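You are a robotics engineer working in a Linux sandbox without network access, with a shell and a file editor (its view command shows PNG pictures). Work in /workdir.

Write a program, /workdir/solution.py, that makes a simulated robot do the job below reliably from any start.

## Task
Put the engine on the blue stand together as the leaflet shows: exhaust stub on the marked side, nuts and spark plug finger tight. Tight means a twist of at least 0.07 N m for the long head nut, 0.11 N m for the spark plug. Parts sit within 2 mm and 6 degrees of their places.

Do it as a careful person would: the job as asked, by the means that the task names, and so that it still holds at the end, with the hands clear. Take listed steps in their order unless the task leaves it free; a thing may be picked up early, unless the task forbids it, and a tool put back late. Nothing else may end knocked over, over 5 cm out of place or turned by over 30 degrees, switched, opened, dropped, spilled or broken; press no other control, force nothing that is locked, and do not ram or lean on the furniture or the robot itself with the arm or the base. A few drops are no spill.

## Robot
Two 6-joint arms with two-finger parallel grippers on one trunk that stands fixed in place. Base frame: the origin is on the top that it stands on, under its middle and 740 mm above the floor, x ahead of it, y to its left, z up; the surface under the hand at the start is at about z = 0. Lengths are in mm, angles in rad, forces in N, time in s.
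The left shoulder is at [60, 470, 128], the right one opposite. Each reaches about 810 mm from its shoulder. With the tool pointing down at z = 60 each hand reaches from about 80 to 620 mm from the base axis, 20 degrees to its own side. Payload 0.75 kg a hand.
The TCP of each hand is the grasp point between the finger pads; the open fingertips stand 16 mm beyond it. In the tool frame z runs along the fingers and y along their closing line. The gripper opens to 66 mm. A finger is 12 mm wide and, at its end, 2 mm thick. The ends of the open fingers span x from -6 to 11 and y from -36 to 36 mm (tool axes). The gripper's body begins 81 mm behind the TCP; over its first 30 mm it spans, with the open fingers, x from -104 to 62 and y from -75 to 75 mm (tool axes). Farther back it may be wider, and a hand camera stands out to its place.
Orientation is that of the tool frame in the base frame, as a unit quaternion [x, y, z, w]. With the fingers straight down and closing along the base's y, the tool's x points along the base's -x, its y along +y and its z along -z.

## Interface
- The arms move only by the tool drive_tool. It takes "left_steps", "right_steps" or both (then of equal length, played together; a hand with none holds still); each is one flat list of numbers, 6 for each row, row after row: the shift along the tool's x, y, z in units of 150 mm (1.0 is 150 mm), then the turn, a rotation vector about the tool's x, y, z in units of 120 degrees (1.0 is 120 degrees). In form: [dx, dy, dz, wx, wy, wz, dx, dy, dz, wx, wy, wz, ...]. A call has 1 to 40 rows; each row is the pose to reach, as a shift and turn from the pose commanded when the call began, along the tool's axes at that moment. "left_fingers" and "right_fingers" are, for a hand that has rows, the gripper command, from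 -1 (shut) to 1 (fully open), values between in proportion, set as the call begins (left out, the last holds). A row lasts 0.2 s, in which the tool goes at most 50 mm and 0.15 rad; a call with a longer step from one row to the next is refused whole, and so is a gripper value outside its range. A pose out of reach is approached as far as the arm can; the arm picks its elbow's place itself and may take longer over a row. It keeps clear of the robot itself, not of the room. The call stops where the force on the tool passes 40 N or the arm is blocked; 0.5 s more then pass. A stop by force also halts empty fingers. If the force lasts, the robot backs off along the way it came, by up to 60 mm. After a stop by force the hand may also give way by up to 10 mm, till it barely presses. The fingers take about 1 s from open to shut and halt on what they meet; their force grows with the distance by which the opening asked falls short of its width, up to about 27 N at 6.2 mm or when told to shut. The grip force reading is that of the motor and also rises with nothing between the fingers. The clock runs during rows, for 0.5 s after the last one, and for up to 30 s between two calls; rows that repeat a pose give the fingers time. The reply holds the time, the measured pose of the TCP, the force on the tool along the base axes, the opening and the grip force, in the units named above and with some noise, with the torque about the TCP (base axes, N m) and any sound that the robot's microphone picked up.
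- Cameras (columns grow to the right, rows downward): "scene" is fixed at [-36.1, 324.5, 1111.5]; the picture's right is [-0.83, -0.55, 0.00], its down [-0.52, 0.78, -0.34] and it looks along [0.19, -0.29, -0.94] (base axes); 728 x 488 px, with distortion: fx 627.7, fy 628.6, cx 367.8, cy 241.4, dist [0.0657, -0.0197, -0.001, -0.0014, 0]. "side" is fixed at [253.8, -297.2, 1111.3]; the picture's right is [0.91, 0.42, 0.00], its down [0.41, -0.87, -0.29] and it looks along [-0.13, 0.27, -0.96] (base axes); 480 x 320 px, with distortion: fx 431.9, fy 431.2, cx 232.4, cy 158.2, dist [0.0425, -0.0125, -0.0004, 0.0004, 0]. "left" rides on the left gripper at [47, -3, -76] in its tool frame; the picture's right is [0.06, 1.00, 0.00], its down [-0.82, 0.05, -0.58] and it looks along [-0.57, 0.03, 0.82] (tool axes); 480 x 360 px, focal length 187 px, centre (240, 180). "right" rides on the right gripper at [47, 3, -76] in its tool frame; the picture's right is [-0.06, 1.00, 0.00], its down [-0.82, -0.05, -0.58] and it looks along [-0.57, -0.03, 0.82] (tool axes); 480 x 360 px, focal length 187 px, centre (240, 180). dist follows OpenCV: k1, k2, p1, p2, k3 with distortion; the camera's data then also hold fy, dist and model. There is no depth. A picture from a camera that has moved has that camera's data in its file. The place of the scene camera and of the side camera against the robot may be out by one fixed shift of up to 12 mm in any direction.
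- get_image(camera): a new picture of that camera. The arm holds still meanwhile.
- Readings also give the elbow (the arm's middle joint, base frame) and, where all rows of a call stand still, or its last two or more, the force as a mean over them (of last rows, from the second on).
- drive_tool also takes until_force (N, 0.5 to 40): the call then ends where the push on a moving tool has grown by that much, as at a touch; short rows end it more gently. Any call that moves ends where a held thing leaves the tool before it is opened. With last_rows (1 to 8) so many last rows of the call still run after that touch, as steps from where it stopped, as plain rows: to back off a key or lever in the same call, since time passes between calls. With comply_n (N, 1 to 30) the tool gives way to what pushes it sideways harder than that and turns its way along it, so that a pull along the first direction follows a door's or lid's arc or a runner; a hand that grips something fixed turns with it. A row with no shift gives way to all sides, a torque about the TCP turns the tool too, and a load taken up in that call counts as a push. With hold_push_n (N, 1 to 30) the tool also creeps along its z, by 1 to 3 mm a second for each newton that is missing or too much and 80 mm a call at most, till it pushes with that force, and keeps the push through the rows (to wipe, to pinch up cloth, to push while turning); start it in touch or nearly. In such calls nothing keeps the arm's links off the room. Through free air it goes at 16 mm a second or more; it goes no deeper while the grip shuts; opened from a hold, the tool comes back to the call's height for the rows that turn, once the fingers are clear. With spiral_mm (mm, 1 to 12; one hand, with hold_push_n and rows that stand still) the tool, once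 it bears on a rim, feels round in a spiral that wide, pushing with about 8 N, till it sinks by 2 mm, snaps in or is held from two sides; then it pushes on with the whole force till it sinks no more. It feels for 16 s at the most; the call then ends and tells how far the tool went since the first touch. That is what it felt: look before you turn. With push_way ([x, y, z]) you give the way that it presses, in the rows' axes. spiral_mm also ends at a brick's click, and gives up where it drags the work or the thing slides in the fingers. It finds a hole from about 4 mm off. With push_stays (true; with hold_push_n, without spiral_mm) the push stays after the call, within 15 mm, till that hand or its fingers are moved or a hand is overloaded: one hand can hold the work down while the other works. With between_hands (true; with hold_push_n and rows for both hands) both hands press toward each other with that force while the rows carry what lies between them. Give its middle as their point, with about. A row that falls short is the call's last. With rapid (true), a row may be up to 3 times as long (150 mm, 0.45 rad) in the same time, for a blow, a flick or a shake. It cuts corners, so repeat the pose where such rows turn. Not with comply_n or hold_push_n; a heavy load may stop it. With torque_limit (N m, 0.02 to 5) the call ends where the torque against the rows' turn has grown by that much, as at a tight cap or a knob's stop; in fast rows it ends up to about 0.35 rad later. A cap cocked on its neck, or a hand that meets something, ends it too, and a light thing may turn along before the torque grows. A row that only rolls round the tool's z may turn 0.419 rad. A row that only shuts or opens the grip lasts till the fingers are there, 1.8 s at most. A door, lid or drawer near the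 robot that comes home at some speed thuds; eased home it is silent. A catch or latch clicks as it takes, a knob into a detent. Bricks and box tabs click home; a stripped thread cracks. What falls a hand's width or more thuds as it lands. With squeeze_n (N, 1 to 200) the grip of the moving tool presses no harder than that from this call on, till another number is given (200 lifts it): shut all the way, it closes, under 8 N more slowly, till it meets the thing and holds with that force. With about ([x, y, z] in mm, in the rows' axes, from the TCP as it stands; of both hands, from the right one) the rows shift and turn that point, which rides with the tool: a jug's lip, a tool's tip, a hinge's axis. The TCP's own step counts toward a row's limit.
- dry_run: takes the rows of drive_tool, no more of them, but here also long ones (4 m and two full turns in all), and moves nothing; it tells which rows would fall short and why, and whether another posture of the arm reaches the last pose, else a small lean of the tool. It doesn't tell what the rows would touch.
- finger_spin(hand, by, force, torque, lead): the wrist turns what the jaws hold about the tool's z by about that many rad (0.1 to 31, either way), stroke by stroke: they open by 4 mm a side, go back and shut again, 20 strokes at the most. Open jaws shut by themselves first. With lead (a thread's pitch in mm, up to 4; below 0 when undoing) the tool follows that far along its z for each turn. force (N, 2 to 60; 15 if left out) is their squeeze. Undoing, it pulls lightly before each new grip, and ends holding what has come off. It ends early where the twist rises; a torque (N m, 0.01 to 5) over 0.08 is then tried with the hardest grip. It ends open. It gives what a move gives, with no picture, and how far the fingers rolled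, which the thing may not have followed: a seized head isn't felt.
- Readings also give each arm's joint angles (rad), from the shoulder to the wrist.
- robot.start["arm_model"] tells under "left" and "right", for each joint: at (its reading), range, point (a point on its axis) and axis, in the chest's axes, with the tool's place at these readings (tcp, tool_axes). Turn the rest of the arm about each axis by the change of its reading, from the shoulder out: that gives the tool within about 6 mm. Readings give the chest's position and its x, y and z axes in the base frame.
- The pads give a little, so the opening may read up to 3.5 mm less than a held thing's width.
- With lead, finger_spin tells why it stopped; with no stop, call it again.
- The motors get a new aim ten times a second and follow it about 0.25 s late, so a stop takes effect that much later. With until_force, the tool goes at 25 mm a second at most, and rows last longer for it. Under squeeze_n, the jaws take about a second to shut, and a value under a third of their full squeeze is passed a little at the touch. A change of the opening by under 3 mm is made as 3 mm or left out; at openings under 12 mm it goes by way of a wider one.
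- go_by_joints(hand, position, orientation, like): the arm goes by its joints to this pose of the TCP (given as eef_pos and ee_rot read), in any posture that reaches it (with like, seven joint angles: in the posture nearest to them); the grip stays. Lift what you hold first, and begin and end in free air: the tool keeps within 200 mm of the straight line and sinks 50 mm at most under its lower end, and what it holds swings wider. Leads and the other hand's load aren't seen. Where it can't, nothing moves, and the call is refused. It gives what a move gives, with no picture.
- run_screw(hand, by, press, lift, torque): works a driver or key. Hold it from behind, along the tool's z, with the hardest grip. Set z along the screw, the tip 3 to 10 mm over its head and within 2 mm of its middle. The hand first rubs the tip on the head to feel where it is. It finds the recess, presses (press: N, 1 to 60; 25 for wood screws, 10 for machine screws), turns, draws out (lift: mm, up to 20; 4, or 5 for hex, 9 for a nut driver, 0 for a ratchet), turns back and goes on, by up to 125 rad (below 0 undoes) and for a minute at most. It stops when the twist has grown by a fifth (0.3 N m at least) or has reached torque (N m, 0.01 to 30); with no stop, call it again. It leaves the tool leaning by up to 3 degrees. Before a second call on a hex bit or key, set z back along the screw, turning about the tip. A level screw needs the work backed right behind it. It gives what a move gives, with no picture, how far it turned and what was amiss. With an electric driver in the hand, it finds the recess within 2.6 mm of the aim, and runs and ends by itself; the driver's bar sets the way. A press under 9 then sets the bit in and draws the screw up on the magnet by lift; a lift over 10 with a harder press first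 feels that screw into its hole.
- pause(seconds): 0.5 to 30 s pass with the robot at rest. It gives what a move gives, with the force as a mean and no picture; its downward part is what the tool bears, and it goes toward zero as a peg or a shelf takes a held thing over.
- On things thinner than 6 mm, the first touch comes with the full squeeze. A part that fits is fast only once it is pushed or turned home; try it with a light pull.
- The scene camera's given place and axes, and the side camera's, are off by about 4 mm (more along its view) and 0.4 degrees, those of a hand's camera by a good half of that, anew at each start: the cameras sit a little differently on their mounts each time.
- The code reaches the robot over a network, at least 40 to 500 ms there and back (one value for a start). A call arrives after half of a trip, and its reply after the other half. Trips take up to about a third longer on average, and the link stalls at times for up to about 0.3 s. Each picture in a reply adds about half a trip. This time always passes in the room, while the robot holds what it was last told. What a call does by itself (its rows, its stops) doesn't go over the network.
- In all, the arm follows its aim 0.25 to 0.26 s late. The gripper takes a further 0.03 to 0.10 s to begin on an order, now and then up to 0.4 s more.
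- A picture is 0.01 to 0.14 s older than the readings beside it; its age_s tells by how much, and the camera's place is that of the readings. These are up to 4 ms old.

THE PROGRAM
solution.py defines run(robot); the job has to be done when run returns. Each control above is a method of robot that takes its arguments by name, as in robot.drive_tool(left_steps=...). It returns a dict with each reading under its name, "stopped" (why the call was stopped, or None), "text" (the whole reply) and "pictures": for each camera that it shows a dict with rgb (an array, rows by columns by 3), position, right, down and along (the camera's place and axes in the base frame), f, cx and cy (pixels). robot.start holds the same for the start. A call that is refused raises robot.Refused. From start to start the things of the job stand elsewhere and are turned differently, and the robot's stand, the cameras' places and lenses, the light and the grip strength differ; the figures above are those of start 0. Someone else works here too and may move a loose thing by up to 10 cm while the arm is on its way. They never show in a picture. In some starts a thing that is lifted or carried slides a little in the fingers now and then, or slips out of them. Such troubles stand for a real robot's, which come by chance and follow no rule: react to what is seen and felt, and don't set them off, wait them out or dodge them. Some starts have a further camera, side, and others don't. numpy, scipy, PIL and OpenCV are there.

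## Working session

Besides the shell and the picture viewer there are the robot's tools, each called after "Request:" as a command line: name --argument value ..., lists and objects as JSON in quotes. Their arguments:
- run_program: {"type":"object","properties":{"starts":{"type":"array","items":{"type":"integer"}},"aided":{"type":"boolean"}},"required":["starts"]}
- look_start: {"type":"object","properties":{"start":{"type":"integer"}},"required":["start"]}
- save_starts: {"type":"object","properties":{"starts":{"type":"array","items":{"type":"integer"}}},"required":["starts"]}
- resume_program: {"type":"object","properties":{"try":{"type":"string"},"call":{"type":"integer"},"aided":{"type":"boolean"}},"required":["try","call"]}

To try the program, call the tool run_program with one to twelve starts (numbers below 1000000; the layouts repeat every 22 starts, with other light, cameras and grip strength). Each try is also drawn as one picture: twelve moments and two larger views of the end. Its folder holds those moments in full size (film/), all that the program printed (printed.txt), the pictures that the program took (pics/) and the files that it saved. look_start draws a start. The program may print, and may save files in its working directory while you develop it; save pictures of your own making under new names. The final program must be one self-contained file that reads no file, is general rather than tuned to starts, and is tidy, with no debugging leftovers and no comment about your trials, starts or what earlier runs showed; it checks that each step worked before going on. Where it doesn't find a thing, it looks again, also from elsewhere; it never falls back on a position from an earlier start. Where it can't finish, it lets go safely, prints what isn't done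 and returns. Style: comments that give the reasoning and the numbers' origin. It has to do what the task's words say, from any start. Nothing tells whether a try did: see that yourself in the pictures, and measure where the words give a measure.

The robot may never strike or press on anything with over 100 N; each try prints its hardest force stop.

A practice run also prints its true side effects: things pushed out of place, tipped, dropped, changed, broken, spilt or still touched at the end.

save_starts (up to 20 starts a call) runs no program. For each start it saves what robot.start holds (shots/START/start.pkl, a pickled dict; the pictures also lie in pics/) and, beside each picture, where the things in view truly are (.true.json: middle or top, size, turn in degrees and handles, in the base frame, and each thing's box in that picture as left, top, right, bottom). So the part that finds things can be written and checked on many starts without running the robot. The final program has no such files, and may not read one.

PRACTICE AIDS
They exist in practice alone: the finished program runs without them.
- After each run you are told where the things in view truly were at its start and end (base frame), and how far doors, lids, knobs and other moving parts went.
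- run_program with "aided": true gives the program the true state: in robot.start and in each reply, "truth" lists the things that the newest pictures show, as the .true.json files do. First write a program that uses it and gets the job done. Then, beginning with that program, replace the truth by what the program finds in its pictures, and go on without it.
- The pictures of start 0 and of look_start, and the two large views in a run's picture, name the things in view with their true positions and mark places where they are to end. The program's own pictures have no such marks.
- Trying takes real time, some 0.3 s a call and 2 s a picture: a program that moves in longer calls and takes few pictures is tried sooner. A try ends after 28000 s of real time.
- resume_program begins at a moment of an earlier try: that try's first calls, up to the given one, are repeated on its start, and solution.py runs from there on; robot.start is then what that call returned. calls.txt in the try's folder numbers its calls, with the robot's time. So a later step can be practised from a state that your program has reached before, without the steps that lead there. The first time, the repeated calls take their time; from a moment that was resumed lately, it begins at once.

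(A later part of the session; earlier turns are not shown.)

```bash
cd /workdir && cat src/30_view.py src/40_arm.py
```

```text
# ------------------------------------------------------------------ pictures

class View:
    """One picture, and the fitting of shapes to its edges."""

    def __init__(self, picture):
        self.rgb = picture['rgb']
        self.focal = np.array([picture['f'], picture.get('fy', picture['f'])], float)
        self.centre = np.array([picture['cx'], picture['cy']], float) - .5
        self.dist = np.array(picture.get('dist', np.zeros(5)), float)
        axes = np.array([picture[k] for k in ('right', 'down', 'along')], float).T
        self.place = pose(picture['position'], Rotation.from_matrix(axes).as_matrix())
        # Dividing by the picture's mean level makes the edge thresholds hold in any light.
        self.image = cv2.GaussianBlur(self.rgb.astype(np.float32), (0, 0), .6)
        self.image *= 100 / max(30., float(np.mean(self.image)))
        self.size = np.array(self.rgb.shape[1::-1])
        self._slopes = None

    def project(self, points):
        xy = points[:, :2] / np.maximum(points[:, 2:], 1.)
        if self.dist.any():
            k1, k2, p1, p2, k3 = self.dist
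            x, y = xy.T
            r2 = np.minimum(x * x + y * y, 1.5)
            k = 1 + r2 * (k1 + r2 * (k2 + r2 * k3))
            xy = np.c_[x * k + 2 * p1 * x * y + p2 * (r2 + 2 * x * x),
                       y * k + p1 * (r2 + 2 * y * y) + 2 * p2 * x * y]
        return xy * self.focal + self.centre

    def sample(self, uv):
        uv = uv.astype(np.float32)
        return cv2.remap(self.image, uv[..., 0], uv[..., 1], cv2.INTER_LINEAR, borderMode=cv2.BORDER_REPLICATE)

    def sight(self, shape, T, covers=(), border=3):
        """The edge points of a shape at T (camera frame) that should show."""
        e = shape.edges
        P = e[:, :3].copy()
        rods = e[:, 6] != 0
        to_eye = inv(T)[:2, 3] - P[rods, :2]
        far = np.linalg.norm(to_eye, axis=1, keepdims=True)
        r = e[rods, 6:7]
        cos = np.minimum(abs(r) / far, 1.)
        P[rods, :2] += (abs(r) * cos * to_eye + r * np.sqrt(1 - cos ** 2) * to_eye[:, ::-1] * [-1, 1]) / far
        X = apply(T, P)
        uv = self.project(X)
        along = self.project(X + .05 * e[:, 3:6] @ T[:3, :3].T) - uv
        # An edge that runs toward the camera has no direction in the picture.
        length = np.linalg.norm(along, axis=1)
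        true_length = length * X[:, 2] / (.05 * self.focal[0])
        keep = (X[:, 2] > 15) & (uv > border).all(1) & (uv < self.size - 1 - border).all(1) & (true_length > .15)
        # Covers are taken a little too large, but what lies right on one still shows.
        nearer = X[keep] * (1 - 2 / X[keep, 2:])
        keep[keep] = ~hidden(X[keep], shape.placed(T)) & ~hidden(nearer, covers, -.7)
        normal = np.c_[along[keep, 1], -along[keep, 0]] / length[keep, None]
        return P[keep], uv[keep], normal, e[keep, 7], e[keep, 8] * np.minimum(1., true_length[keep])

    def _strength(self, uv, normal, sign, offsets):
        """How sharply the colour changes across each edge, at offsets along its normal."""
        line = uv[:, None] + normal[:, None] * np.r_[offsets[0] - .5, offsets, offsets[-1] + .5][None, :, None]
        side = (normal[:, ::-1] * [-1, 1])[:, None]
        profile = (self.sample(line - side) + self.sample(line) + self.sample(line + side)) / 3
        step = profile[:, 2:] - profile[:, :-2]
        grey = step.mean(2)
        colour = np.linalg.norm(step - grey[..., None], axis=2)
        grey = np.where(grey * sign[:, None] < 0, 0, grey)
        return np.sqrt(grey ** 2 + 2 * colour ** 2)

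    def match(self, uv, normal, sign, reach):
        """Offset of the likeliest edge from each point, and how much it is worth (0 to 1)."""
        offsets = np.arange(-math.ceil(2 * reach) - 1, math.ceil(2 * reach) + 2) / 2
        g = self._strength(uv, normal, sign, offsets)
        mid = g[:, 1:-1]
        peak = (mid >= g[:, :-2]) & (mid > g[:, 2:])
        merit = peak * mid / (mid + 12) * np.exp(-(offsets[1:-1] / reach) ** 2)
        k, i = merit.argmax(1) + 1, np.arange(len(g))
        a, b, c = g[i, k - 1], g[i, k], g[i, k + 1]
        offset = offsets[k] + .25 * np.clip((a - c) / np.minimum(a - 2 * b + c, -1e-6), -1, 1)
        return offset, peak[i, k - 1] * b ** 2 / (b ** 2 + 25)

    def refine(self, shape, T, prior, root, covers=(), reaches=(3, 3, 2, 2, 1.5, 1.5)):
        """Fit T to the edges, held near prior.

        root @ untwist(inv(prior) @ T) is the departure in standard deviations.
        Gives the pose, the share of edge points that were found, and the
        information matrix of a twist in the shape's frame.
        """
        share, info = 0., root.T @ root
        for reach in reaches:
            P, uv, normal, sign, weight = self.sight(shape, T, covers)
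            if len(P) < 8:
                return T, 0., info
            offset, worth = self.match(uv, normal, sign, reach)
            J = np.stack([((self.project(apply(T @ twist(d), P)) - uv) * normal).sum(1) / 1e-4
                          for d in np.eye(6) * 1e-4], 1)
            away, step = root @ untwist(inv(prior) @ T), np.zeros(6)
            for _ in range(4):
                miss = offset - J @ step
                # 1 px for each point: neighbours err alike, so they don't average down fully.
                w = weight * worth / (1 + (miss / (.3 * reach)) ** 2) ** 2
                info = J.T @ (w[:, None] * J) + root.T @ root
                step = np.linalg.solve(info, J.T @ (w * offset) - root.T @ away)
            T = T @ twist(step)
            share = float((weight * worth * np.exp(-(miss / .8) ** 2)).sum() / weight.sum())
        return T, share, info

    def slopes(self):
        """For 16 directions, a map (0 to 1) of edges that get brighter that way."""
        if self._slopes is None:
            gx, gy = (cv2.Sobel(self.image, cv2.CV_32F, *d, scale=.125) for d in ((1, 0), (0, 1)))
            mx, my = gx.mean(2), gy.mean(2)
            cx, cy = gx - mx[..., None], gy - my[..., None]
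            total = mx ** 2 + my ** 2 + 2 * (cx ** 2 + cy ** 2).sum(2) + 1e-6
            maps = []
            for a in np.arange(16) * math.pi / 8:
                c, s = math.cos(a), math.sin(a)
                part = np.maximum(mx * c + my * s, 0) ** 2 + 2 * ((cx * c + cy * s) ** 2).sum(2)
                maps.append((part / total) ** 3 * part / (part + 40))
            maps += [np.maximum(maps[k], maps[k + 8]) for k in range(8)]
            # Taking off the local mean keeps busy places from matching everything.
            self._slopes = [cv2.GaussianBlur(m, (0, 0), .8) - .7 * cv2.GaussianBlur(m, (0, 0), 5) for m in maps]
        return self._slopes

    def search(self, shape, T, reach, covers=(), most=350):
        """Slide the shape's outline up to reach px over the picture: best score and slide."""
        P, uv, normal, sign, weight = self.sight(shape, T, covers, border=-reach // 2)
        if len(P) < 8:
            return -1., np.zeros(2)
        pick = np.linspace(0, len(P) - 1, min(most, len(P))).astype(int)
        angle = np.round(np.arctan2(normal[:, 1], normal[:, 0]) * 8 / math.pi).astype(int)
        layer = np.where(sign == 0, 16 + angle % 8, (angle + 8 * (sign < 0)) % 16)
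        maps, n = self.slopes(), 2 * reach + 1
        total = np.zeros((n, n), np.float32)
        for i in pick:
            u, v = np.round(uv[i]).astype(int) - reach
            patch = maps[layer[i]][max(v, 0):max(v + n, 0), max(u, 0):max(u + n, 0)]
            total[max(-v, 0):max(-v, 0) + patch.shape[0], max(-u, 0):max(-u, 0) + patch.shape[1]] += weight[i] * patch
        v, u = np.unravel_index(total.argmax(), total.shape)
        return float(total[v, u] / weight[pick].sum()), np.array([u - reach, v - reach])

    def find(self, shape, prior, cov, covers):
        """As refine(), but first searching as far as cov lets the shape stray in the picture."""
        root = np.linalg.cholesky(np.linalg.inv(cov)).T
        P, uv = self.sight(shape, prior, covers, border=-30)[:2]
        if len(P) < 8:
            return prior, 0., root.T @ root
        ways = np.linalg.inv(root)
        moves = np.stack([self.project(apply(prior @ twist(way * 1e-3), P)) - uv for way in ways.T], 2) / 1e-3
        stray = math.sqrt((moves ** 2).sum() / len(P) / 2)
        starts = [prior]
        if stray > 1.2:
            # search() covers slides; the three strongest other changes of the outline are tried in steps of 2 px.
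            slide = np.linalg.pinv(moves.mean(0))
            warps = (moves - moves.mean(0)) @ (np.eye(6) - slide @ moves.mean(0))
            _, sizes, axes = np.linalg.svd(warps.reshape(-1, 6) / math.sqrt(len(P)), full_matrices=False)
            counts = np.minimum((4, 2, 1), np.round(2.2 * sizes[:3] / 2)).astype(int)
            tries = []
            for amounts in itertools.product(*(np.arange(-n, n + 1) * 2.2 / (n + .5) for n in counts)):
                step = amounts @ axes[:3]
                score, by = self.search(shape, prior @ twist(ways @ step), int(min(60, 3 + 3 * stray)), covers)
                tries.append((score, step + slide @ by))
            for _, step in sorted(tries, key=lambda t: -t[0])[:4]:
                for _ in range(2):
                    step = step + slide @ self.search(shape, prior @ twist(ways @ step), 5, covers)[1]
                starts.append(prior @ twist(ways @ step))
        reaches = (4, 3, 3, 2, 2, 1.5, 1.5) if stray > 1.2 else (3, 2, 2, 1.5, 1.5)
        fits = [self.refine(shape, T, prior, root, covers, reaches) for T in starts]
        # A fit that lies many standard deviations off has to be that much clearer to count.
        fits = [(T, share - .003 * np.sum((root @ untwist(inv(prior) @ T)) ** 2), info) for T, share, info in fits]
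        return max(fits, key=lambda fit: fit[1])

    def on_level(self, place, uv, z):
        """Where the ray through a pixel meets the level z, for the camera at place."""
        ray = place[:3, :3] @ np.r_[(uv - self.centre) / self.focal, 1]
        return place[:3, 3] + ray * (z - place[2, 3]) / min(ray[2], -1e-3)

    def sweep(self, place, shape, z, yaws, area, covers):
        """The likeliest poses, best first, of a shape that stands on the level z within area (x, y ranges)."""
        back, middle = inv(place), shape.edges[:, :3].mean(0)
        sparse = Shape().join(shape)
        sparse.edges = shape.edges[::1 + len(shape.edges) // 260]
        radius = np.linalg.norm(shape.edges[:, :2] - middle[:2], axis=1).mean()

        def slid(T, reach, covers=()):
            score, by = self.search(sparse, back @ T, reach, covers)
            uv = self.project(apply(back @ T, [middle]))[0]
            return score, pose(self.on_level(place, uv + by, z + middle[2]) - self.on_level(place, uv, z + middle[2])) @ T

        tries = []
        for uv in itertools.product(*(range(0, n + 30, 60) for n in self.size)):
            spot = self.on_level(place, np.array(uv), z + middle[2])
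            if all(lo - 50 < v < hi + 50 for v, (lo, hi) in zip(spot, area)):
                # Neighbouring turns differ by about 4 px at the outline.
                step = np.clip(math.degrees(4 * apply(back, spot)[2] / self.focal[0] / radius), 3, 15)
                for yaw in np.arange(*yaws, step):
                    tries.append((*slid(upright(*spot[:2], z, yaw) @ shift(*-middle[:2]), 32), step))
        found = []
        for _, T, step in sorted(tries, key=lambda t: -t[0])[:14]:
            turns = [T @ shift(*middle) @ turn('z', step * k / 4) @ shift(*-middle) for k in range(-2, 3)]
            T = back @ max((slid(t, 6) for t in turns), key=lambda t: t[0])[1]
            # The whole shape counts, so that a scrap of it in view can't pass for a find.
            T, share, _ = self.refine(shape, T, T, np.diag(1 / spread((10, 10, 3), (.3, .3, 5))), covers)
            seen = len(self.sight(shape, T, covers)[0]) / max(1, len(self.sight(shape, T, border=-10000)[0]))
            found.append((share * min(1., .3 + seen), place @ T))
        return sorted(found, key=lambda f: -f[0])


# ------------------------------------------------------------------ the arms
# Link sizes and joint ranges are those of robot.start["arm_model"].

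SIDES = {'left': -1, 'right': 1}
DOWN = turn('y', 180)
UPPER_ARM, FOREARM, HAND = math.hypot(60, 300), 300., 200.
ELBOW_BEND = math.degrees(math.atan2(60, 300))
# The robot won't swing an arm past 76.3 degrees toward its mast. The other limits leave room for the
# lead against friction and keep off the stretched elbow and the straight wrist.
LOWEST = np.array([-60, -95, 22, -170, 10, -173])
HIGHEST = np.array([75.6, 66, 174, 170, 124.5, 173])


def links(side, q):
    """Elbow and tool frames at the joint angles q."""
    s = SIDES[side]
    elbow = shift(60, -470 * s, 128) @ turn('z', s * q[0]) @ turn('y', q[1]) @ shift(60, 0, 300) @ turn('y', q[2] - 90)
    wrist = elbow @ shift(FOREARM) @ turn('x', s * q[3]) @ turn('y', q[4]) @ turn('x', s * q[5])
    return elbow, wrist @ shift(HAND) @ turn('y', 90)


def joints(side, T):
    """The joint angles for a tool pose, elbow up; out of reach they give a stretched elbow."""
    s = SIDES[side]
    w = T[:3, 3] - HAND * T[:3, 2] - (60, -470 * s, 128)
    bend = math.acos(np.clip((w @ w - UPPER_ARM ** 2 - FOREARM ** 2) / (2 * UPPER_ARM * FOREARM), -1, 1))
    rise = math.atan2(math.hypot(w[0], w[1]), w[2]) - math.atan2(FOREARM * math.sin(bend), UPPER_ARM + FOREARM * math.cos(bend))
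    swing, rise, bend = np.degrees([math.atan2(w[1], w[0]), rise, bend])
    M = (turn('z', swing) @ turn('y', rise + bend - 90)).T[:3, :3] @ (T @ turn('y', -90))[:3, :3]
    wrist = np.degrees([s * math.atan2(M[1, 0], -M[2, 0]), math.acos(np.clip(M[0, 0], -1, 1)), s * math.atan2(M[0, 1], M[0, 2])])
    return np.r_[s * swing, rise - ELBOW_BEND, bend + ELBOW_BEND, wrist]


def slack(q):
    """Degrees to the nearest limit."""
    return float(min((q - LOWEST).min(), (HIGHEST - q).min()))


def paced(side, path, mm=34., degrees=5.7):
    """A path of joint angles cut into rows of even length, without its start."""
    path = np.vstack([np.linspace(a, b, 2 + int(abs(b - a).max() / 3), endpoint=False) for a, b in zip(path, path[1:])] + [path[-1]])
    tools = [links(side, q)[1] for q in path]
    rows = np.cumsum([0] + [max(np.divide(gap(a, b), (mm, degrees))) + 1e-9 for a, b in zip(tools, tools[1:])])
    marks = np.linspace(0, rows[-1], 1 + math.ceil(rows[-1]))[1:]
    return np.stack([np.interp(marks, rows, joint) for joint in path.T], 1)


class Arm:
    """One arm as its motors know it.

    A joint comes to rest at its aim, plus a sag, less its friction in the way
    that it last moved. Both are learned from each move and added to the aim.
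    """

    # How the joints scatter about that from call to call (degrees), from stepping them to and fro.
    SCATTER = np.array([.07, .1, .16, .13, .17, .13])

    def __init__(self, robot, side):
        self.robot, self.side = robot, side
        self.read(robot.start)
        self.sag = np.array([0, .7, .5, 0, 0, 0])
        self.friction = np.array([.3, .55, .2, .1, .1, .12])
        self.doubt = np.tile(np.diag([.2, .1]) ** 2, (6, 1, 1))
        self.aim, self.way, self.unsure = self.q - self.sag, np.zeros(6), False

    def read(self, reply):
        def get(name):
            return reply[self.side + '_' + name]
        self.reply, self.stopped = reply, reply['stopped']
        self.q = joints(self.side, pose(get('eef_pos'), Rotation.from_quat(get('ee_rot')).as_matrix()))
        self.width, self.force = get('grip_width'), np.array(get('contact_force'))

    def send(self, aims, **options):
        """Drive through the aims, 20 rows a call so that no turn nears half a circle."""
        aims = np.vstack([paced(self.side, step, 45, 8) for step in zip([self.aim, *aims], aims)])
        for k in range(0, len(aims), 20):
            back = inv(links(self.side, self.aim)[1])
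            rows = [untwist(back @ links(self.side, a)[1]) / spread(150, 120) for a in aims[k:k + 20]]
            self.read(self.robot.drive_tool(**{self.side + '_steps': np.ravel(rows).tolist()}, **options))
            self.aim = aims[k:k + 20][-1]
            if self.stopped:
                self.aim, self.unsure = self.q.copy(), True
                return False
        return True

    def drive(self, rows, dwell=1, free=True, **options):
        """Follow rows of joint readings; free says that nothing is expected to hold the arm back."""
        start, passed, aims = self.q, self.q, []
        for row in rows:
            # A joint changes its way once it has to go back by more than the readings' grain.
            moves = abs(row - passed) > .05
            self.way = np.where(moves, np.sign(row - passed), self.way)
            passed = np.where(moves, row, passed)
            aims.append(row - self.sag + self.friction * self.way)
        done = self.send(np.array(aims + aims[-1:] * dwell), **options)
        if done and free and self.unsure:
            # A stop has moved the robot's own aim; free again, the joints tell where it lies.
            # Only shoulder and elbow truly sag.
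            self.sag = np.clip(self.sag, [0, .4, .2, 0, 0, 0], [0, 1.6, 1.4, 0, 0, 0])
            self.aim, self.unsure = self.q - self.sag + self.friction * self.way, False
            self.doubt += np.diag([.15, 0]) ** 2
        elif done and free:
            self.learn(rows[-1], abs(rows[-1] - start).max())
        return done

    def learn(self, goal, travel):
        """A Kalman step for each joint; sag and friction change with the posture."""
        self.doubt += np.diag([.025 ** 2 + min(.2, .006 * travel) ** 2, min(.05, .002 * travel) ** 2])
        for j in range(6):
            h = np.array([1, -self.way[j]])
            gain = self.doubt[j] @ h / (h @ self.doubt[j] @ h + self.SCATTER[j] ** 2)
            step = gain * np.clip(self.q[j] - goal[j], -1, 1)
            self.sag[j] += step[0]
            self.friction[j] = np.clip(self.friction[j] + step[1], 0, 1.2)
            self.doubt[j] -= np.outer(gain, h @ self.doubt[j])

    def fingers(self, width, squeeze=200.):
        """The command runs from -1 (shut) to 1 (66 mm)."""
        self.send([self.aim], **{self.side + '_fingers': float(np.clip(width / 33 - 1, -1, 1))}, squeeze_n=squeeze)

    def roll(self, degrees, pace=23., **options):
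        """Turn the tool about its own z with the last joint alone, which may go 24 degrees a row."""
        steps = np.linspace(0, degrees, 1 + math.ceil(abs(degrees) / pace))[1:]
        rows = [(0, 0, 0, 0, 0, step / 120) for step in [*steps, degrees]]
        before = self.q[5]
        self.read(self.robot.drive_tool(**{self.side + '_steps': np.ravel(rows).tolist()}, **options))
        self.way[5] = np.sign(degrees) * SIDES[self.side]
        self.aim = self.aim + np.eye(6)[5] * degrees * SIDES[self.side]
        if self.stopped:
            self.aim, self.unsure = self.q.copy(), True
        return (self.q[5] - before) * SIDES[self.side]
```

```bash
cd /workdir && cat src/50_world.py src/60_hand.py src/70_grips.py src/80_job.py
```

```text
# ------------------------------------------------------------------ what is where

# The hand cameras in the tool frame: the mean of their given places over many pictures.
MOUNTS = {'left': twist([47.2, -2.8, -75.85, -.4896, -.4626, 1.4591]),
          'right': twist([47.2, 2.8, -75.85, -.4684, -.4975, 1.5748])}
# How far the joints stray from reading + offset (degrees): what a fit of many hand pictures leaves over.
PLAY = np.array([.06, .08, .08, .15, .15, .15])


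def kind(name):
    return name.rstrip(' 0123456789')


class World:
    """One Kalman filter over all that is uncertain, fed with pictures.

    The readings miss the hand by several degrees, but by nearly constant
    offsets of the joints. So the filter holds these offsets, a small play that
    changes as the arm moves, the cameras' mounts, and the pose of each thing
    on what carries it: the bench, another thing or a hand.
    """

    def __init__(self, arms):
        self.arms = arms
        self.parent, self.value, self.slot = {}, {}, {}
        self.cov = np.zeros((0, 0))
        self.last_q = {side: arm.q for side, arm in arms.items()}
        for side in arms:
            self.put(side + ' offset', None, np.zeros(6), [.6, .6, .6, 2.6, 2.6, 2.6])
            self.put(side + ' play', None, np.zeros(6), PLAY)
            self.put(side + ' camera', side, MOUNTS[side], spread((1.2, 1.2, 4), .25))

    def put(self, name, parent, value, sigma):
        """Start an estimate anew."""
        if name not in self.slot:
            self.slot[name] = slice(len(self.cov), len(self.cov) + 6)
            self.cov = np.pad(self.cov, (0, 6))
        self.parent[name], self.value[name] = parent, value
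        self.cov[self.slot[name]] = self.cov[:, self.slot[name]] = 0
        self.loosen(name, sigma)

    def loosen(self, name, sigma):
        self.cov[self.slot[name], self.slot[name]] += np.diag(np.square(sigma))

    def hand_over(self, name, parent, sigma):
        self.put(name, parent, inv(self.where(parent)) @ self.where(name), sigma)

    def forget(self, name):
        self.parent[name] = None

    def follow(self):
        """The play is renewed within about 15 degrees of a joint's travel."""
        for side, arm in self.arms.items():
            keep, s = math.exp(-.02 - abs(arm.q - self.last_q[side]).max() / 15), self.slot[side + ' play']
            self.value[side + ' play'] = self.value[side + ' play'] * keep
            self.cov[s] *= keep
            self.cov[:, s] *= keep
            self.loosen(side + ' play', PLAY * math.sqrt(1 - keep ** 2))
            self.last_q[side] = arm.q

    def error(self, side):
        return self.value[side + ' offset'] + self.value[side + ' play']

    def where(self, name):
        if name == 'bench':
            return np.eye(4)
        if name in SIDES:
            return links(name, self.arms[name].q + self.error(name))[1]
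        return self.where(self.parent[name]) @ self.value[name]

    def reading_for(self, side, T):
        """What the joints read when the tool truly is at T."""
        return joints(side, T) - self.error(side)

    def chain(self, name):
        if name in SIDES:
            return [name + ' offset', name + ' play']
        return [] if name == 'bench' else [name] + self.chain(self.parent[name])

    def things(self):
        return [name for name, parent in self.parent.items() if parent and kind(name) in SHAPES]

    def carried_by(self, name):
        return [n for n in self.things() if self.parent[n] == name]

    def shape(self, name, others=()):
        """The shape of a thing or gripper in its own frame, with some others joined to it."""
        own = gripper_shape(self.arms[name].width) if name in SIDES else SHAPES[kind(name)]
        whole = Shape().join(own)
        for other in others:
            whole.join(SHAPES[kind(other)], inv(self.where(name)) @ self.where(other))
        return whole

    def covers(self, camera, skip):
        """The solids that may hide something, in the camera's frame."""
        back = inv(self.where(camera))
        solids = robot_shape().placed(back)
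        for name in set(self.things() + list(SIDES)) - set(skip):
            solids += self.shape(name).placed(back @ self.where(name))
        return solids

    def nudge(self, name, step):
        old = self.value[name]
        self.value[name] = old + step if old.ndim == 1 else old @ twist(step)
        return old

    def expect(self, camera, name):
        """A thing's pose in a camera, and its derivative by the filter's state."""
        T = inv(self.where(camera)) @ self.where(name)
        H = np.zeros((6, len(self.cov)))
        for key in set(self.chain(camera)) ^ set(self.chain(name)):
            for k, step in enumerate(np.eye(6) * 1e-5):
                old = self.nudge(key, step)
                H[:, self.slot[key].start + k] = untwist(inv(T) @ inv(self.where(camera)) @ self.where(name)) / 1e-5
                self.value[key] = old
        return T, H

    def see(self, view, camera, name, others=(), least=.4):
        """Look for a thing (as one with others) where it should be, and take in what shows.

        Gives the share of its edges that were found; under least, nothing is taken in.
        """
        shape, covers = self.shape(name, others), self.covers(camera, [name, *others])
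        prior, H = self.expect(camera, name)
        # The last term stands for the errors of the shape itself, which more pictures don't remove.
        cov = H @ self.cov @ H.T + np.diag(spread(.1, .1) ** 2)
        T, share, info = view.find(shape, prior, cov, covers)
        if share >= least:
            gain = self.cov @ H.T @ np.linalg.inv(cov)
            step = gain @ untwist(inv(prior) @ T)
            for key, s in self.slot.items():
                self.nudge(key, step[s])
            self.cov -= gain @ (cov - np.linalg.inv(info)) @ gain.T
            self.cov = (self.cov + self.cov.T) / 2
        return share


# The bench stands in a corner of the room, and the robot may stand at its very end: keep 10 mm off the
# nearest that the walls can then be.
RIGHT_WALL, BACK_WALL = -590., 570.


class Room:
    """The room for one arm to move in, as the world is believed to be now."""

    def __init__(self, world, side, width, skip=(), laden=True):
        self.world, self.side = world, side
        self.hand = camera_shape().join(gripper_shape(width))
        held = world.carried_by(side)
        for name in held if laden else ():
            self.hand.join(SHAPES[kind(name)], world.value[name])
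        self.hand_solids = stacked(self.hand.solids)
        scene = Shape().join(robot_shape())
        for name in set(world.things() + list(SIDES)) - {side, *held, *skip}:
            scene.join(world.shape(name), world.where(name))
        self.solids, self.skin = stacked(scene.solids), scene.skin

    def around(self, T):
        """Clearance of the gripper, and what it holds, at the true tool pose T."""
        middle = apply(T, (0, 0, -80))
        solids = self.solids[(self.solids @ np.r_[middle, 1]).max(1) < 200]
        near = self.skin[np.linalg.norm(self.skin - middle, axis=1) < 200]
        own = apply(T, self.hand.skin)
        walls = min(own[:, 2].min(), own[:, 1].min() - RIGHT_WALL, BACK_WALL - own[:, 0].max())
        return min(walls, distance(own, solids), distance(apply(inv(T), near), self.hand_solids))

    def at(self, q):
        """Clearance of the hand, the forearm (30 mm from its axis) and the upper arm's knee (25 mm) at joint readings q."""
        q = q + self.world.error(self.side)
        elbow, tool = links(self.side, q)
        forearm = apply(elbow, np.linspace((0, 0, 0), (FOREARM, 0, 0), 10))
        knee = apply(elbow @ turn('y', 90 - q[2]), (-60, 0, 0))
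        return min(self.around(tool), distance(forearm, self.solids) - 30, knee[1] - 25 - RIGHT_WALL)

    def route(self, a, b, margin=22.):
        """Rows from a to b that keep the margin (near the ends, what can be had there), or None.

        Straight lines in joint angles never pass a limit. Detours lift the arm at shoulder or elbow.
        """
        ends = [(links(self.side, q)[1], self.at(q)) for q in (a, b)]

        def clear(path):
            for q in paced(self.side, path, 14, 5):
                T = links(self.side, q)[1]
                if self.at(q) < min([margin] + [.6 * room - .5 + .1 * gap(T, end)[0] for end, room in ends]):
                    return False
            return True

        def lifted(q, mm):
            up = joints(self.side, shift(0, 0, mm) @ links(self.side, q)[1])
            return np.clip(up if slack(up) > 0 else q - np.array([0, mm / 8, 0, 0, 0, 0]), LOWEST, HIGHEST)

        chance = np.random.default_rng(0)
        paths = [[a, b]] + [[a, lifted(a, i), lifted(b, j), b] for i in (0, 40, 100, 180, 280) for j in (0, 40, 100, 180, 280)]
        for _ in range(150):
            up, down = lifted(a, chance.uniform(0, 150)), lifted(b, chance.uniform(0, 150))
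            between = (up + down) / 2 + chance.normal((-10, -10, -10, 0, 0, 0), (15, 15, 15, 15, 15, 40))
            paths.append([a, up, np.clip(between, LOWEST, HIGHEST), down, b])
        paths.sort(key=lambda path: np.abs(np.diff(path, axis=0) * (2, 2, 2, 1, 1, 1)).max(1).sum())
        return next((paced(self.side, path) for path in paths if clear(path)), None)


# ------------------------------------------------------------------ a hand and its camera

class Trouble(Exception):
    """Something went wrong that a new attempt may mend."""


class Hand:
    """Moves one arm by true poses, as the world's filter knows them."""

    def __init__(self, world, side):
        self.world, self.side, self.arm = world, side, world.arms[side]
        self.camera, self.home = side + ' camera', self.arm.q
        self.view = View(self.arm.robot.start['pictures'][side])
        world.see(self.view, self.camera, side)

    def tool(self):
        return self.world.where(self.side)

    def reading(self, T):
        return self.world.reading_for(self.side, T)

    def room(self, width=None, **options):
        return Room(self.world, self.side, self.arm.width if width is None else width, **options)

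    def snap(self):
        self.world.follow()
        self.view = View(self.arm.robot.get_image(camera=self.side)['pictures'][self.side])
        self.world.see(self.view, self.camera, self.side, least=.6)

    def see(self, name, others=(), **options):
        return self.world.see(self.view, self.camera, name, others, **options)

    def look(self, *names):
        """Take a picture and find these things in it, in turn; gives their shares."""
        self.snap()
        return [self.see(name) for name in names]

    def travel(self, q, **options):
        rows = self.room(**options).route(self.arm.q, q)
        if rows is None:
            raise Trouble(f'no free way for the {self.side} arm')
        if not self.arm.drive(rows):
            raise Trouble(f'the {self.side} arm was stopped: {self.arm.stopped}')

    def go(self, T, **options):
        self.travel(self.reading(T), **options)

    def follow(self, poses, **options):
        rows = np.array([self.reading(T) for T in poses])
        return self.arm.drive(np.clip(rows, LOWEST - .5, HIGHEST + .5), **options)

    def slide(self, T, pace=10., **options):
        """Along a straight line, pace mm a row."""
        start = self.tool()
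        step = untwist(inv(start) @ T)
        n = math.ceil(max(np.divide(gap(start, T), (pace, 4.))) + 1e-6)
        return self.follow([start @ twist(step * k / n) for k in range(1, n + 1)], **options)

    def sink(self, T, heights, **options):
        """Straight down the line over T; the first row puts the tool on that line."""
        return self.follow([shift(0, 0, h) @ T for h in heights], **options)

    def lift(self, mm, **options):
        return self.slide(shift(0, 0, mm) @ self.tool(), **options)

    def miss(self, T, point):
        """How far a point that rides with the tool is from where it would be at T."""
        return apply(self.tool(), point) - apply(T, point)

    def shows(self, T, name, place, covers):
        """How much of a thing at place the camera would see from the tool pose T (0 to 1)."""
        seen = inv(T @ self.world.value[self.camera]) @ place
        shape = SHAPES[kind(name)]
        return self.view.sight(shape, seen, covers)[4].sum() / shape.edges[:, 8].sum()

    def viewpoints(self, point, far, tilts=(-45, -30, -15, 0, 15)):
        """Joint readings, nearest first, that put a point into the picture's free upper half, far mm off."""
        room, found = self.room(), []
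        ahead = apply(self.world.value[self.camera], np.array([0, -.45, .89]) * far)
        for yaw, tilt in itertools.product(range(0, 360, 20), tilts):
            q = self.reading(upright(*point, yaw) @ turn('y', tilt) @ DOWN @ shift(*-ahead))
            if slack(q) > 2 and room.at(q) > (far - 100) / 3:
                found.append(q)
        return sorted(found, key=lambda q: abs(q - self.arm.q).max())


# ------------------------------------------------------------------ grips

@dataclasses.dataclass
class Grip:
    """How a part is pinched. The tool may tilt about the closing line without spoiling the pinch."""
    spot: tuple                    # the middle of the pinch, in the part's frame turned by one of the yaws
    width: float
    yaws: range                    # of the closing line, from the part's y
    period: int                    # the part fits its place again after this turn
    spare: float = 10.             # the fingers open this much wider
    pad: tuple = (4.2, 0, 12)      # the point of the pads that meets the spot: 4 mm in from the tips
    tilts: range = range(-45, 41, 5)

    def holds(self):
        """The tool's possible poses in the part's frame."""
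        for yaw, flip, tilt in itertools.product(self.yaws, (0, 180) if self.spot[1] else (0,), self.tilts):
            yield turn('z', yaw) @ shift(*self.spot) @ turn('z', flip) @ turn('y', tilt) @ DOWN @ shift(*np.negative(self.pad))


# Gaskets, cylinder and head are about as wide as the open jaws or wider, so one finger goes into their
# middle hole. A fingertip just fits the head's plug hole, if it stands nearly upright.
GRIPS = {
    'dowel': [Grip((0, 0, 9), 9.4, range(0, 360, 15), 15)],
    'base gasket': [Grip((0, 28.05, .5), 7.9, range(90, 360, 180), 90)],
    'cylinder': [Grip((0, 33, 70), 26, range(0, 360, 180), 360, spare=12)],
    'head gasket': [Grip((0, 26.25, .5), 11.5, range(90, 360, 180), 90)],
    'head': [Grip((0, (side + 4.4) / 2, 21), side - 4.4, range(yaw, 360, 180), 180, spare=7, tilts=range(-25, 11, 5))
             for side, yaw in ((35, 90), (46, 0))],
    'washer': [Grip((0, 0, 1), 14.1, range(0, 360, 15), 15)],
    'nut': [Grip((0, 0, 11), 11, range(30, 360, 60), 15, pad=(0, 0, 9), tilts=range(-10, 11, 2))],
    'plug': [Grip((0, 0, 28), 20.8, range(30, 360, 60), 15, pad=(0, 0, 10))],
}


@dataclasses.dataclass
class Seat:
    """Where a kind of part belongs on the crankcase, and how far over that it first meets the engine."""
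    kind: str
    place: np.ndarray
    entry: float

    @property
    def hover(self):
        """The rise from which it can be carried in over the studs."""
        return STUD_TOP + 18 - self.place[2, 3]


@dataclasses.dataclass
class Plan:
    hand: Hand
    grip: Grip
    hold: np.ndarray    # the tool in the part's frame
    place: np.ndarray   # the part in the crankcase's frame
    drop: float         # how far over its seat the part has to be let go
    merit: float


def plan_for(hand, name, seat, grip):
    """The best way for one hand to bring a part to a seat, or None."""
    world = hand.world
    part, engine = world.where(name), world.where('crankcase')
    room = hand.room(grip.width + grip.spare, skip=[name, *SIDES])
    fingers = gripper_shape(grip.width).placed(inv(world.value[hand.camera]))
    known = {}

    def ease(T, heights):
        """At most 1: the least of the joints' slack and the clearance along a rise, each by its due."""
        qs = [hand.reading(shift(0, 0, h) @ T) for h in heights]
        worst = min(1., min(map(slack, qs)) / 3)
        return worst if worst < 0 else min(worst, min(map(room.at, qs)) / 3 - .3)

    def placing(T):
        key = T.round(1).tobytes()
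        if key not in known:
            drop = seat.entry - 4
            merit = ease(T, (seat.hover, seat.entry, drop))
            while merit > 0 and drop > 0 and ease(T, [max(0, drop - 2)]) > .25:
                drop = max(0, drop - 2)
            if merit > 0:
                over = shift(0, 0, seat.entry) @ T
                # A nearly stretched arm holds its height poorly.
                bent = min(1., hand.reading(over)[2] / 55)
                known[key] = merit + bent + hand.shows(over, 'crankcase', engine, fingers) - drop / 50, drop
        return known.setdefault(key, (-9, 0))

    plans = []
    for hold in grip.holds():
        taking = ease(part @ hold, (0, 15, 45))
        for spin in range(0, 360, grip.period) if taking > 0 else ():
            merit, drop = placing(engine @ seat.place @ turn('z', spin) @ hold)
            plans.append(Plan(hand, grip, hold, seat.place @ turn('z', spin), drop, merit + taking - lean(hold @ DOWN) / 60))
    return max((p for p in plans if p.merit > -5), key=lambda p: p.merit, default=None)


def seat_at(part, x, y, z, entry=STUD_TOP, yaw=0):
    return Seat(part, upright(x, y, z, yaw), entry - z)


GASKET = 1.5
CYLINDER_TOP = GASKET - SPIGOT + CYLINDER_HEIGHT
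HEAD_TOP = CYLINDER_TOP + GASKET + HEAD_HEIGHT
# The leaflet's order. Turned by -90 degrees, the cylinder has its stub over the mark.
SEATS = ([seat_at('dowel', x, y, -6.5) for x, y in DOWEL_STUDS]
         + [seat_at('base gasket', 0, 0, 0), seat_at('cylinder', 0, 0, GASKET - SPIGOT, STUD_TOP - SPIGOT, -90),
            seat_at('head gasket', 0, 0, CYLINDER_TOP), seat_at('head', 0, 0, CYLINDER_TOP + GASKET, yaw=-90)]
         + [seat_at('washer', x, y, HEAD_TOP) for x, y in STUDS]
         + [seat_at('nut', x, y, HEAD_TOP + 2) for x, y in STUDS]
         + [seat_at('plug', 0, 0, HEAD_TOP - 12.4, HEAD_TOP)])


# ------------------------------------------------------------------ the job

BENCH = ((-50, 550), (-550, 550))
# For each thing that stands on the bench: the level of its origin, its turns, and the share of
# its edges over which a find is sure (wrong places reach about 0.55).
STANDING = {'crankcase': (DECK, (-45, 45)), 'board': (0, (-180, 180)), 'rest': (0, (-180, 0)),
            'cylinder': (0, (-180, 0)), 'head': (0, (-180, 0)), 'leaflet': (0, (-135, -45))}
LOADS = {'board': ON_BOARD, 'rest': ON_REST}


class Job:
    def __init__(self, robot):
        self.robot = robot
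        self.world = World({side: Arm(robot, side) for side in SIDES})
        self.hands = {side: Hand(self.world, side) for side in SIDES}

    def survey(self):
        world = self.world
        views = {name + ' camera': View(picture) for name, picture in self.robot.start['pictures'].items() if name not in SIDES}
        for camera, view in views.items():
            world.put(camera, 'bench', view.place, spread(8, .4))
        for name, (z, yaws) in STANDING.items():
            shape = Shape().join(SHAPES[name])
            for part, T in LOADS.get(name, ()):
                shape.join(SHAPES[part], T)
            finds = []
            for camera, view in views.items():
                finds += view.sweep(world.where(camera), shape, z, yaws, BENCH, world.covers(camera, [name]))[:1]
                if finds and finds[-1][0] > .62:
                    break
            share, T = max(finds, key=lambda f: f[0])
            print(name, round(share, 2), T[:3, 3].round(), round(heading(T)))
            world.put(name, 'bench', upright(*T[:2, 3], z, heading(T)), spread((12, 12, .5), (.2, .2, 3)))
            for k, (part, T) in enumerate(LOADS.get(name, ())):
                world.put(f'{part} {k}' if name == 'board' else part, name, T, spread((.5, .5, .2), (.3, .3, 2)))
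            for camera, view in views.items():
                world.see(view, camera, name, world.carried_by(name))

    def calibrate(self, hand):
        """Look at the crankcase from several sides, each time from nearer."""
        used = [hand.home]
        for far in (260, 200, 170):
            spots = hand.viewpoints(apply(self.world.where('crankcase'), (0, 0, 50)), far)
            q = max(spots, key=lambda q: min(50, min(abs(q - u)[3:].max() for u in used)) - .1 * abs(q - hand.arm.q).max())
            used.append(q)
            hand.travel(q)
            hand.look('crankcase')

    def spare(self, part):
        """The parts of a kind that aren't on the engine yet."""
        return [n for n in self.world.things() if kind(n) == part and self.world.parent[n] != 'crankcase']

    def landmarks(self):
        return ['crankcase'] + [n for n in self.world.carried_by('crankcase') if n in ('cylinder', 'head')]

    def use(self, hand):
        """Clear the other arm away."""
        for other in self.hands.values():
            if other is not hand and abs(other.arm.q - other.home).max() > 5:
                other.travel(other.home)

    def choose(self, seat):
        plans = [(plan_for(hand, name, seat, grip), name) for hand in self.hands.values()
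                 for name in self.spare(seat.kind) for grip in GRIPS[seat.kind]]
        plans = [p for p in plans if p[0]]
        if not plans:
            raise Trouble(f'no hand reaches both the {seat.kind} and its place')
        return max(plans, key=lambda p: p[0].merit)

    def take(self, plan, name):
        world, hand, grip = self.world, plan.hand, plan.grip
        base = world.parent[name]

        def look():
            hand.snap()
            if base != 'bench':
                hand.see(base, world.carried_by(base))
            return hand.see(name)

        hand.arm.fingers(grip.width + grip.spare)
        hand.go(shift(0, 0, 45) @ world.where(name) @ plan.hold)
        look()
        hand.slide(shift(0, 0, 18) @ world.where(name) @ plan.hold)
        look()
        for attempt in range(4):
            # The last 7 mm go along the fingers.
            goal = world.where(name) @ plan.hold
            path = [shift(0, 0, h) @ goal @ shift(0, 0, -7) for h in (8, 5, 2)] + [goal @ shift(0, 0, -d) for d in (7, 5, 3, 1.5, 0)]
            hand.follow(path, **({'until_force': 8, 'free': False} if name == 'head' else {}))
            look()
            miss = apply(inv(world.where(name) @ plan.hold) @ hand.tool(), grip.pad) - grip.pad
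            print('take miss', miss)
            if (abs(miss) < (2.2, 2.5, 1.8)).all():
                break
            hand.slide(hand.tool() @ shift(0, 0, -7), free=False)
            hand.lift(12)
        hand.arm.fingers(0)
        world.follow()
        world.hand_over(name, hand.side, spread(1.2, 2))
        look()
        hand.lift(40)
        world.loosen(name, spread(.4, 2))
        hand.look(name)

    def offset(self, plan, name):
        """A part's pose in the frame of its place."""
        return inv(self.world.where('crankcase') @ plan.place) @ self.world.where(name)

    def goal(self, plan, name):
        """The tool's pose that seats what it holds."""
        return self.world.where('crankcase') @ plan.place @ inv(self.world.value[name])

    def watch(self, hand, name, mm=.3, degrees=1.5):
        self.world.loosen(name, spread(mm, degrees))
        return hand.look(*self.landmarks(), name)[-1]

    def set_on(self, plan, name, seat):
        """Bring the held part over its seat and down through the entry."""
        hand = plan.hand
        hand.go(shift(0, 0, seat.hover) @ self.goal(plan, name))
        self.watch(hand, name, 1, 3)
        hand.slide(shift(0, 0, seat.entry + 10) @ self.goal(plan, name))
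        for attempt in range(6):
            hand.sink(self.goal(plan, name), seat.entry + np.linspace(9, 3.5, 3))
            self.watch(hand, name)
            print('over', self.offset(plan, name)[:3, 3], lean(self.offset(plan, name)))
            hand.sink(self.goal(plan, name), seat.entry + np.array([3, 2.3, 1.6, .9, .2, -.5, -1.2, -2, -3, -4.5, -6]), free=False)
            self.watch(hand, name, .5, 3)
            print('after', self.offset(plan, name)[:3, 3] - (0, 0, seat.entry), lean(self.offset(plan, name)), hand.arm.force)
            if self.offset(plan, name)[2, 3] < seat.entry - 2.5:
                return
            hand.lift(10, free=False)
        raise Trouble(f'the {seat.kind} did not go on')

    def lower(self, plan, name):
        hand = plan.hand
        while (height := self.offset(plan, name)[2, 3]) > plan.drop + 1.5:
            aim = max(plan.drop, height - 30)
            hand.sink(self.goal(plan, name), np.linspace(height, aim, 2 + int((height - aim) / 5))[1:], free=False)
            self.watch(hand, name)
            print('lower', aim, self.offset(plan, name)[:3, 3], lean(self.offset(plan, name)), hand.arm.force)
            if self.offset(plan, name)[2, 3] > height - 1:
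                break

    def let_go(self, plan, name, seat):
        world, hand, grip = self.world, plan.hand, plan.grip
        hand.arm.fingers(grip.width + grip.spare)
        world.put(name, 'crankcase', plan.place, spread((.5, .5, 1.5), 1))
        hand.look(*self.landmarks(), name)
        print('let go', self.offset(plan, name)[:3, 3], lean(self.offset(plan, name)))
        hand.slide(hand.tool() @ shift(0, 0, -7), free=False)
        hand.lift(seat.hover - plan.drop - 7)
        hand.look(*self.landmarks(), name)
        print('clear', self.offset(plan, name)[:3, 3], lean(self.offset(plan, name)))


def run(robot):
    job = Job(robot)
    job.survey()
```

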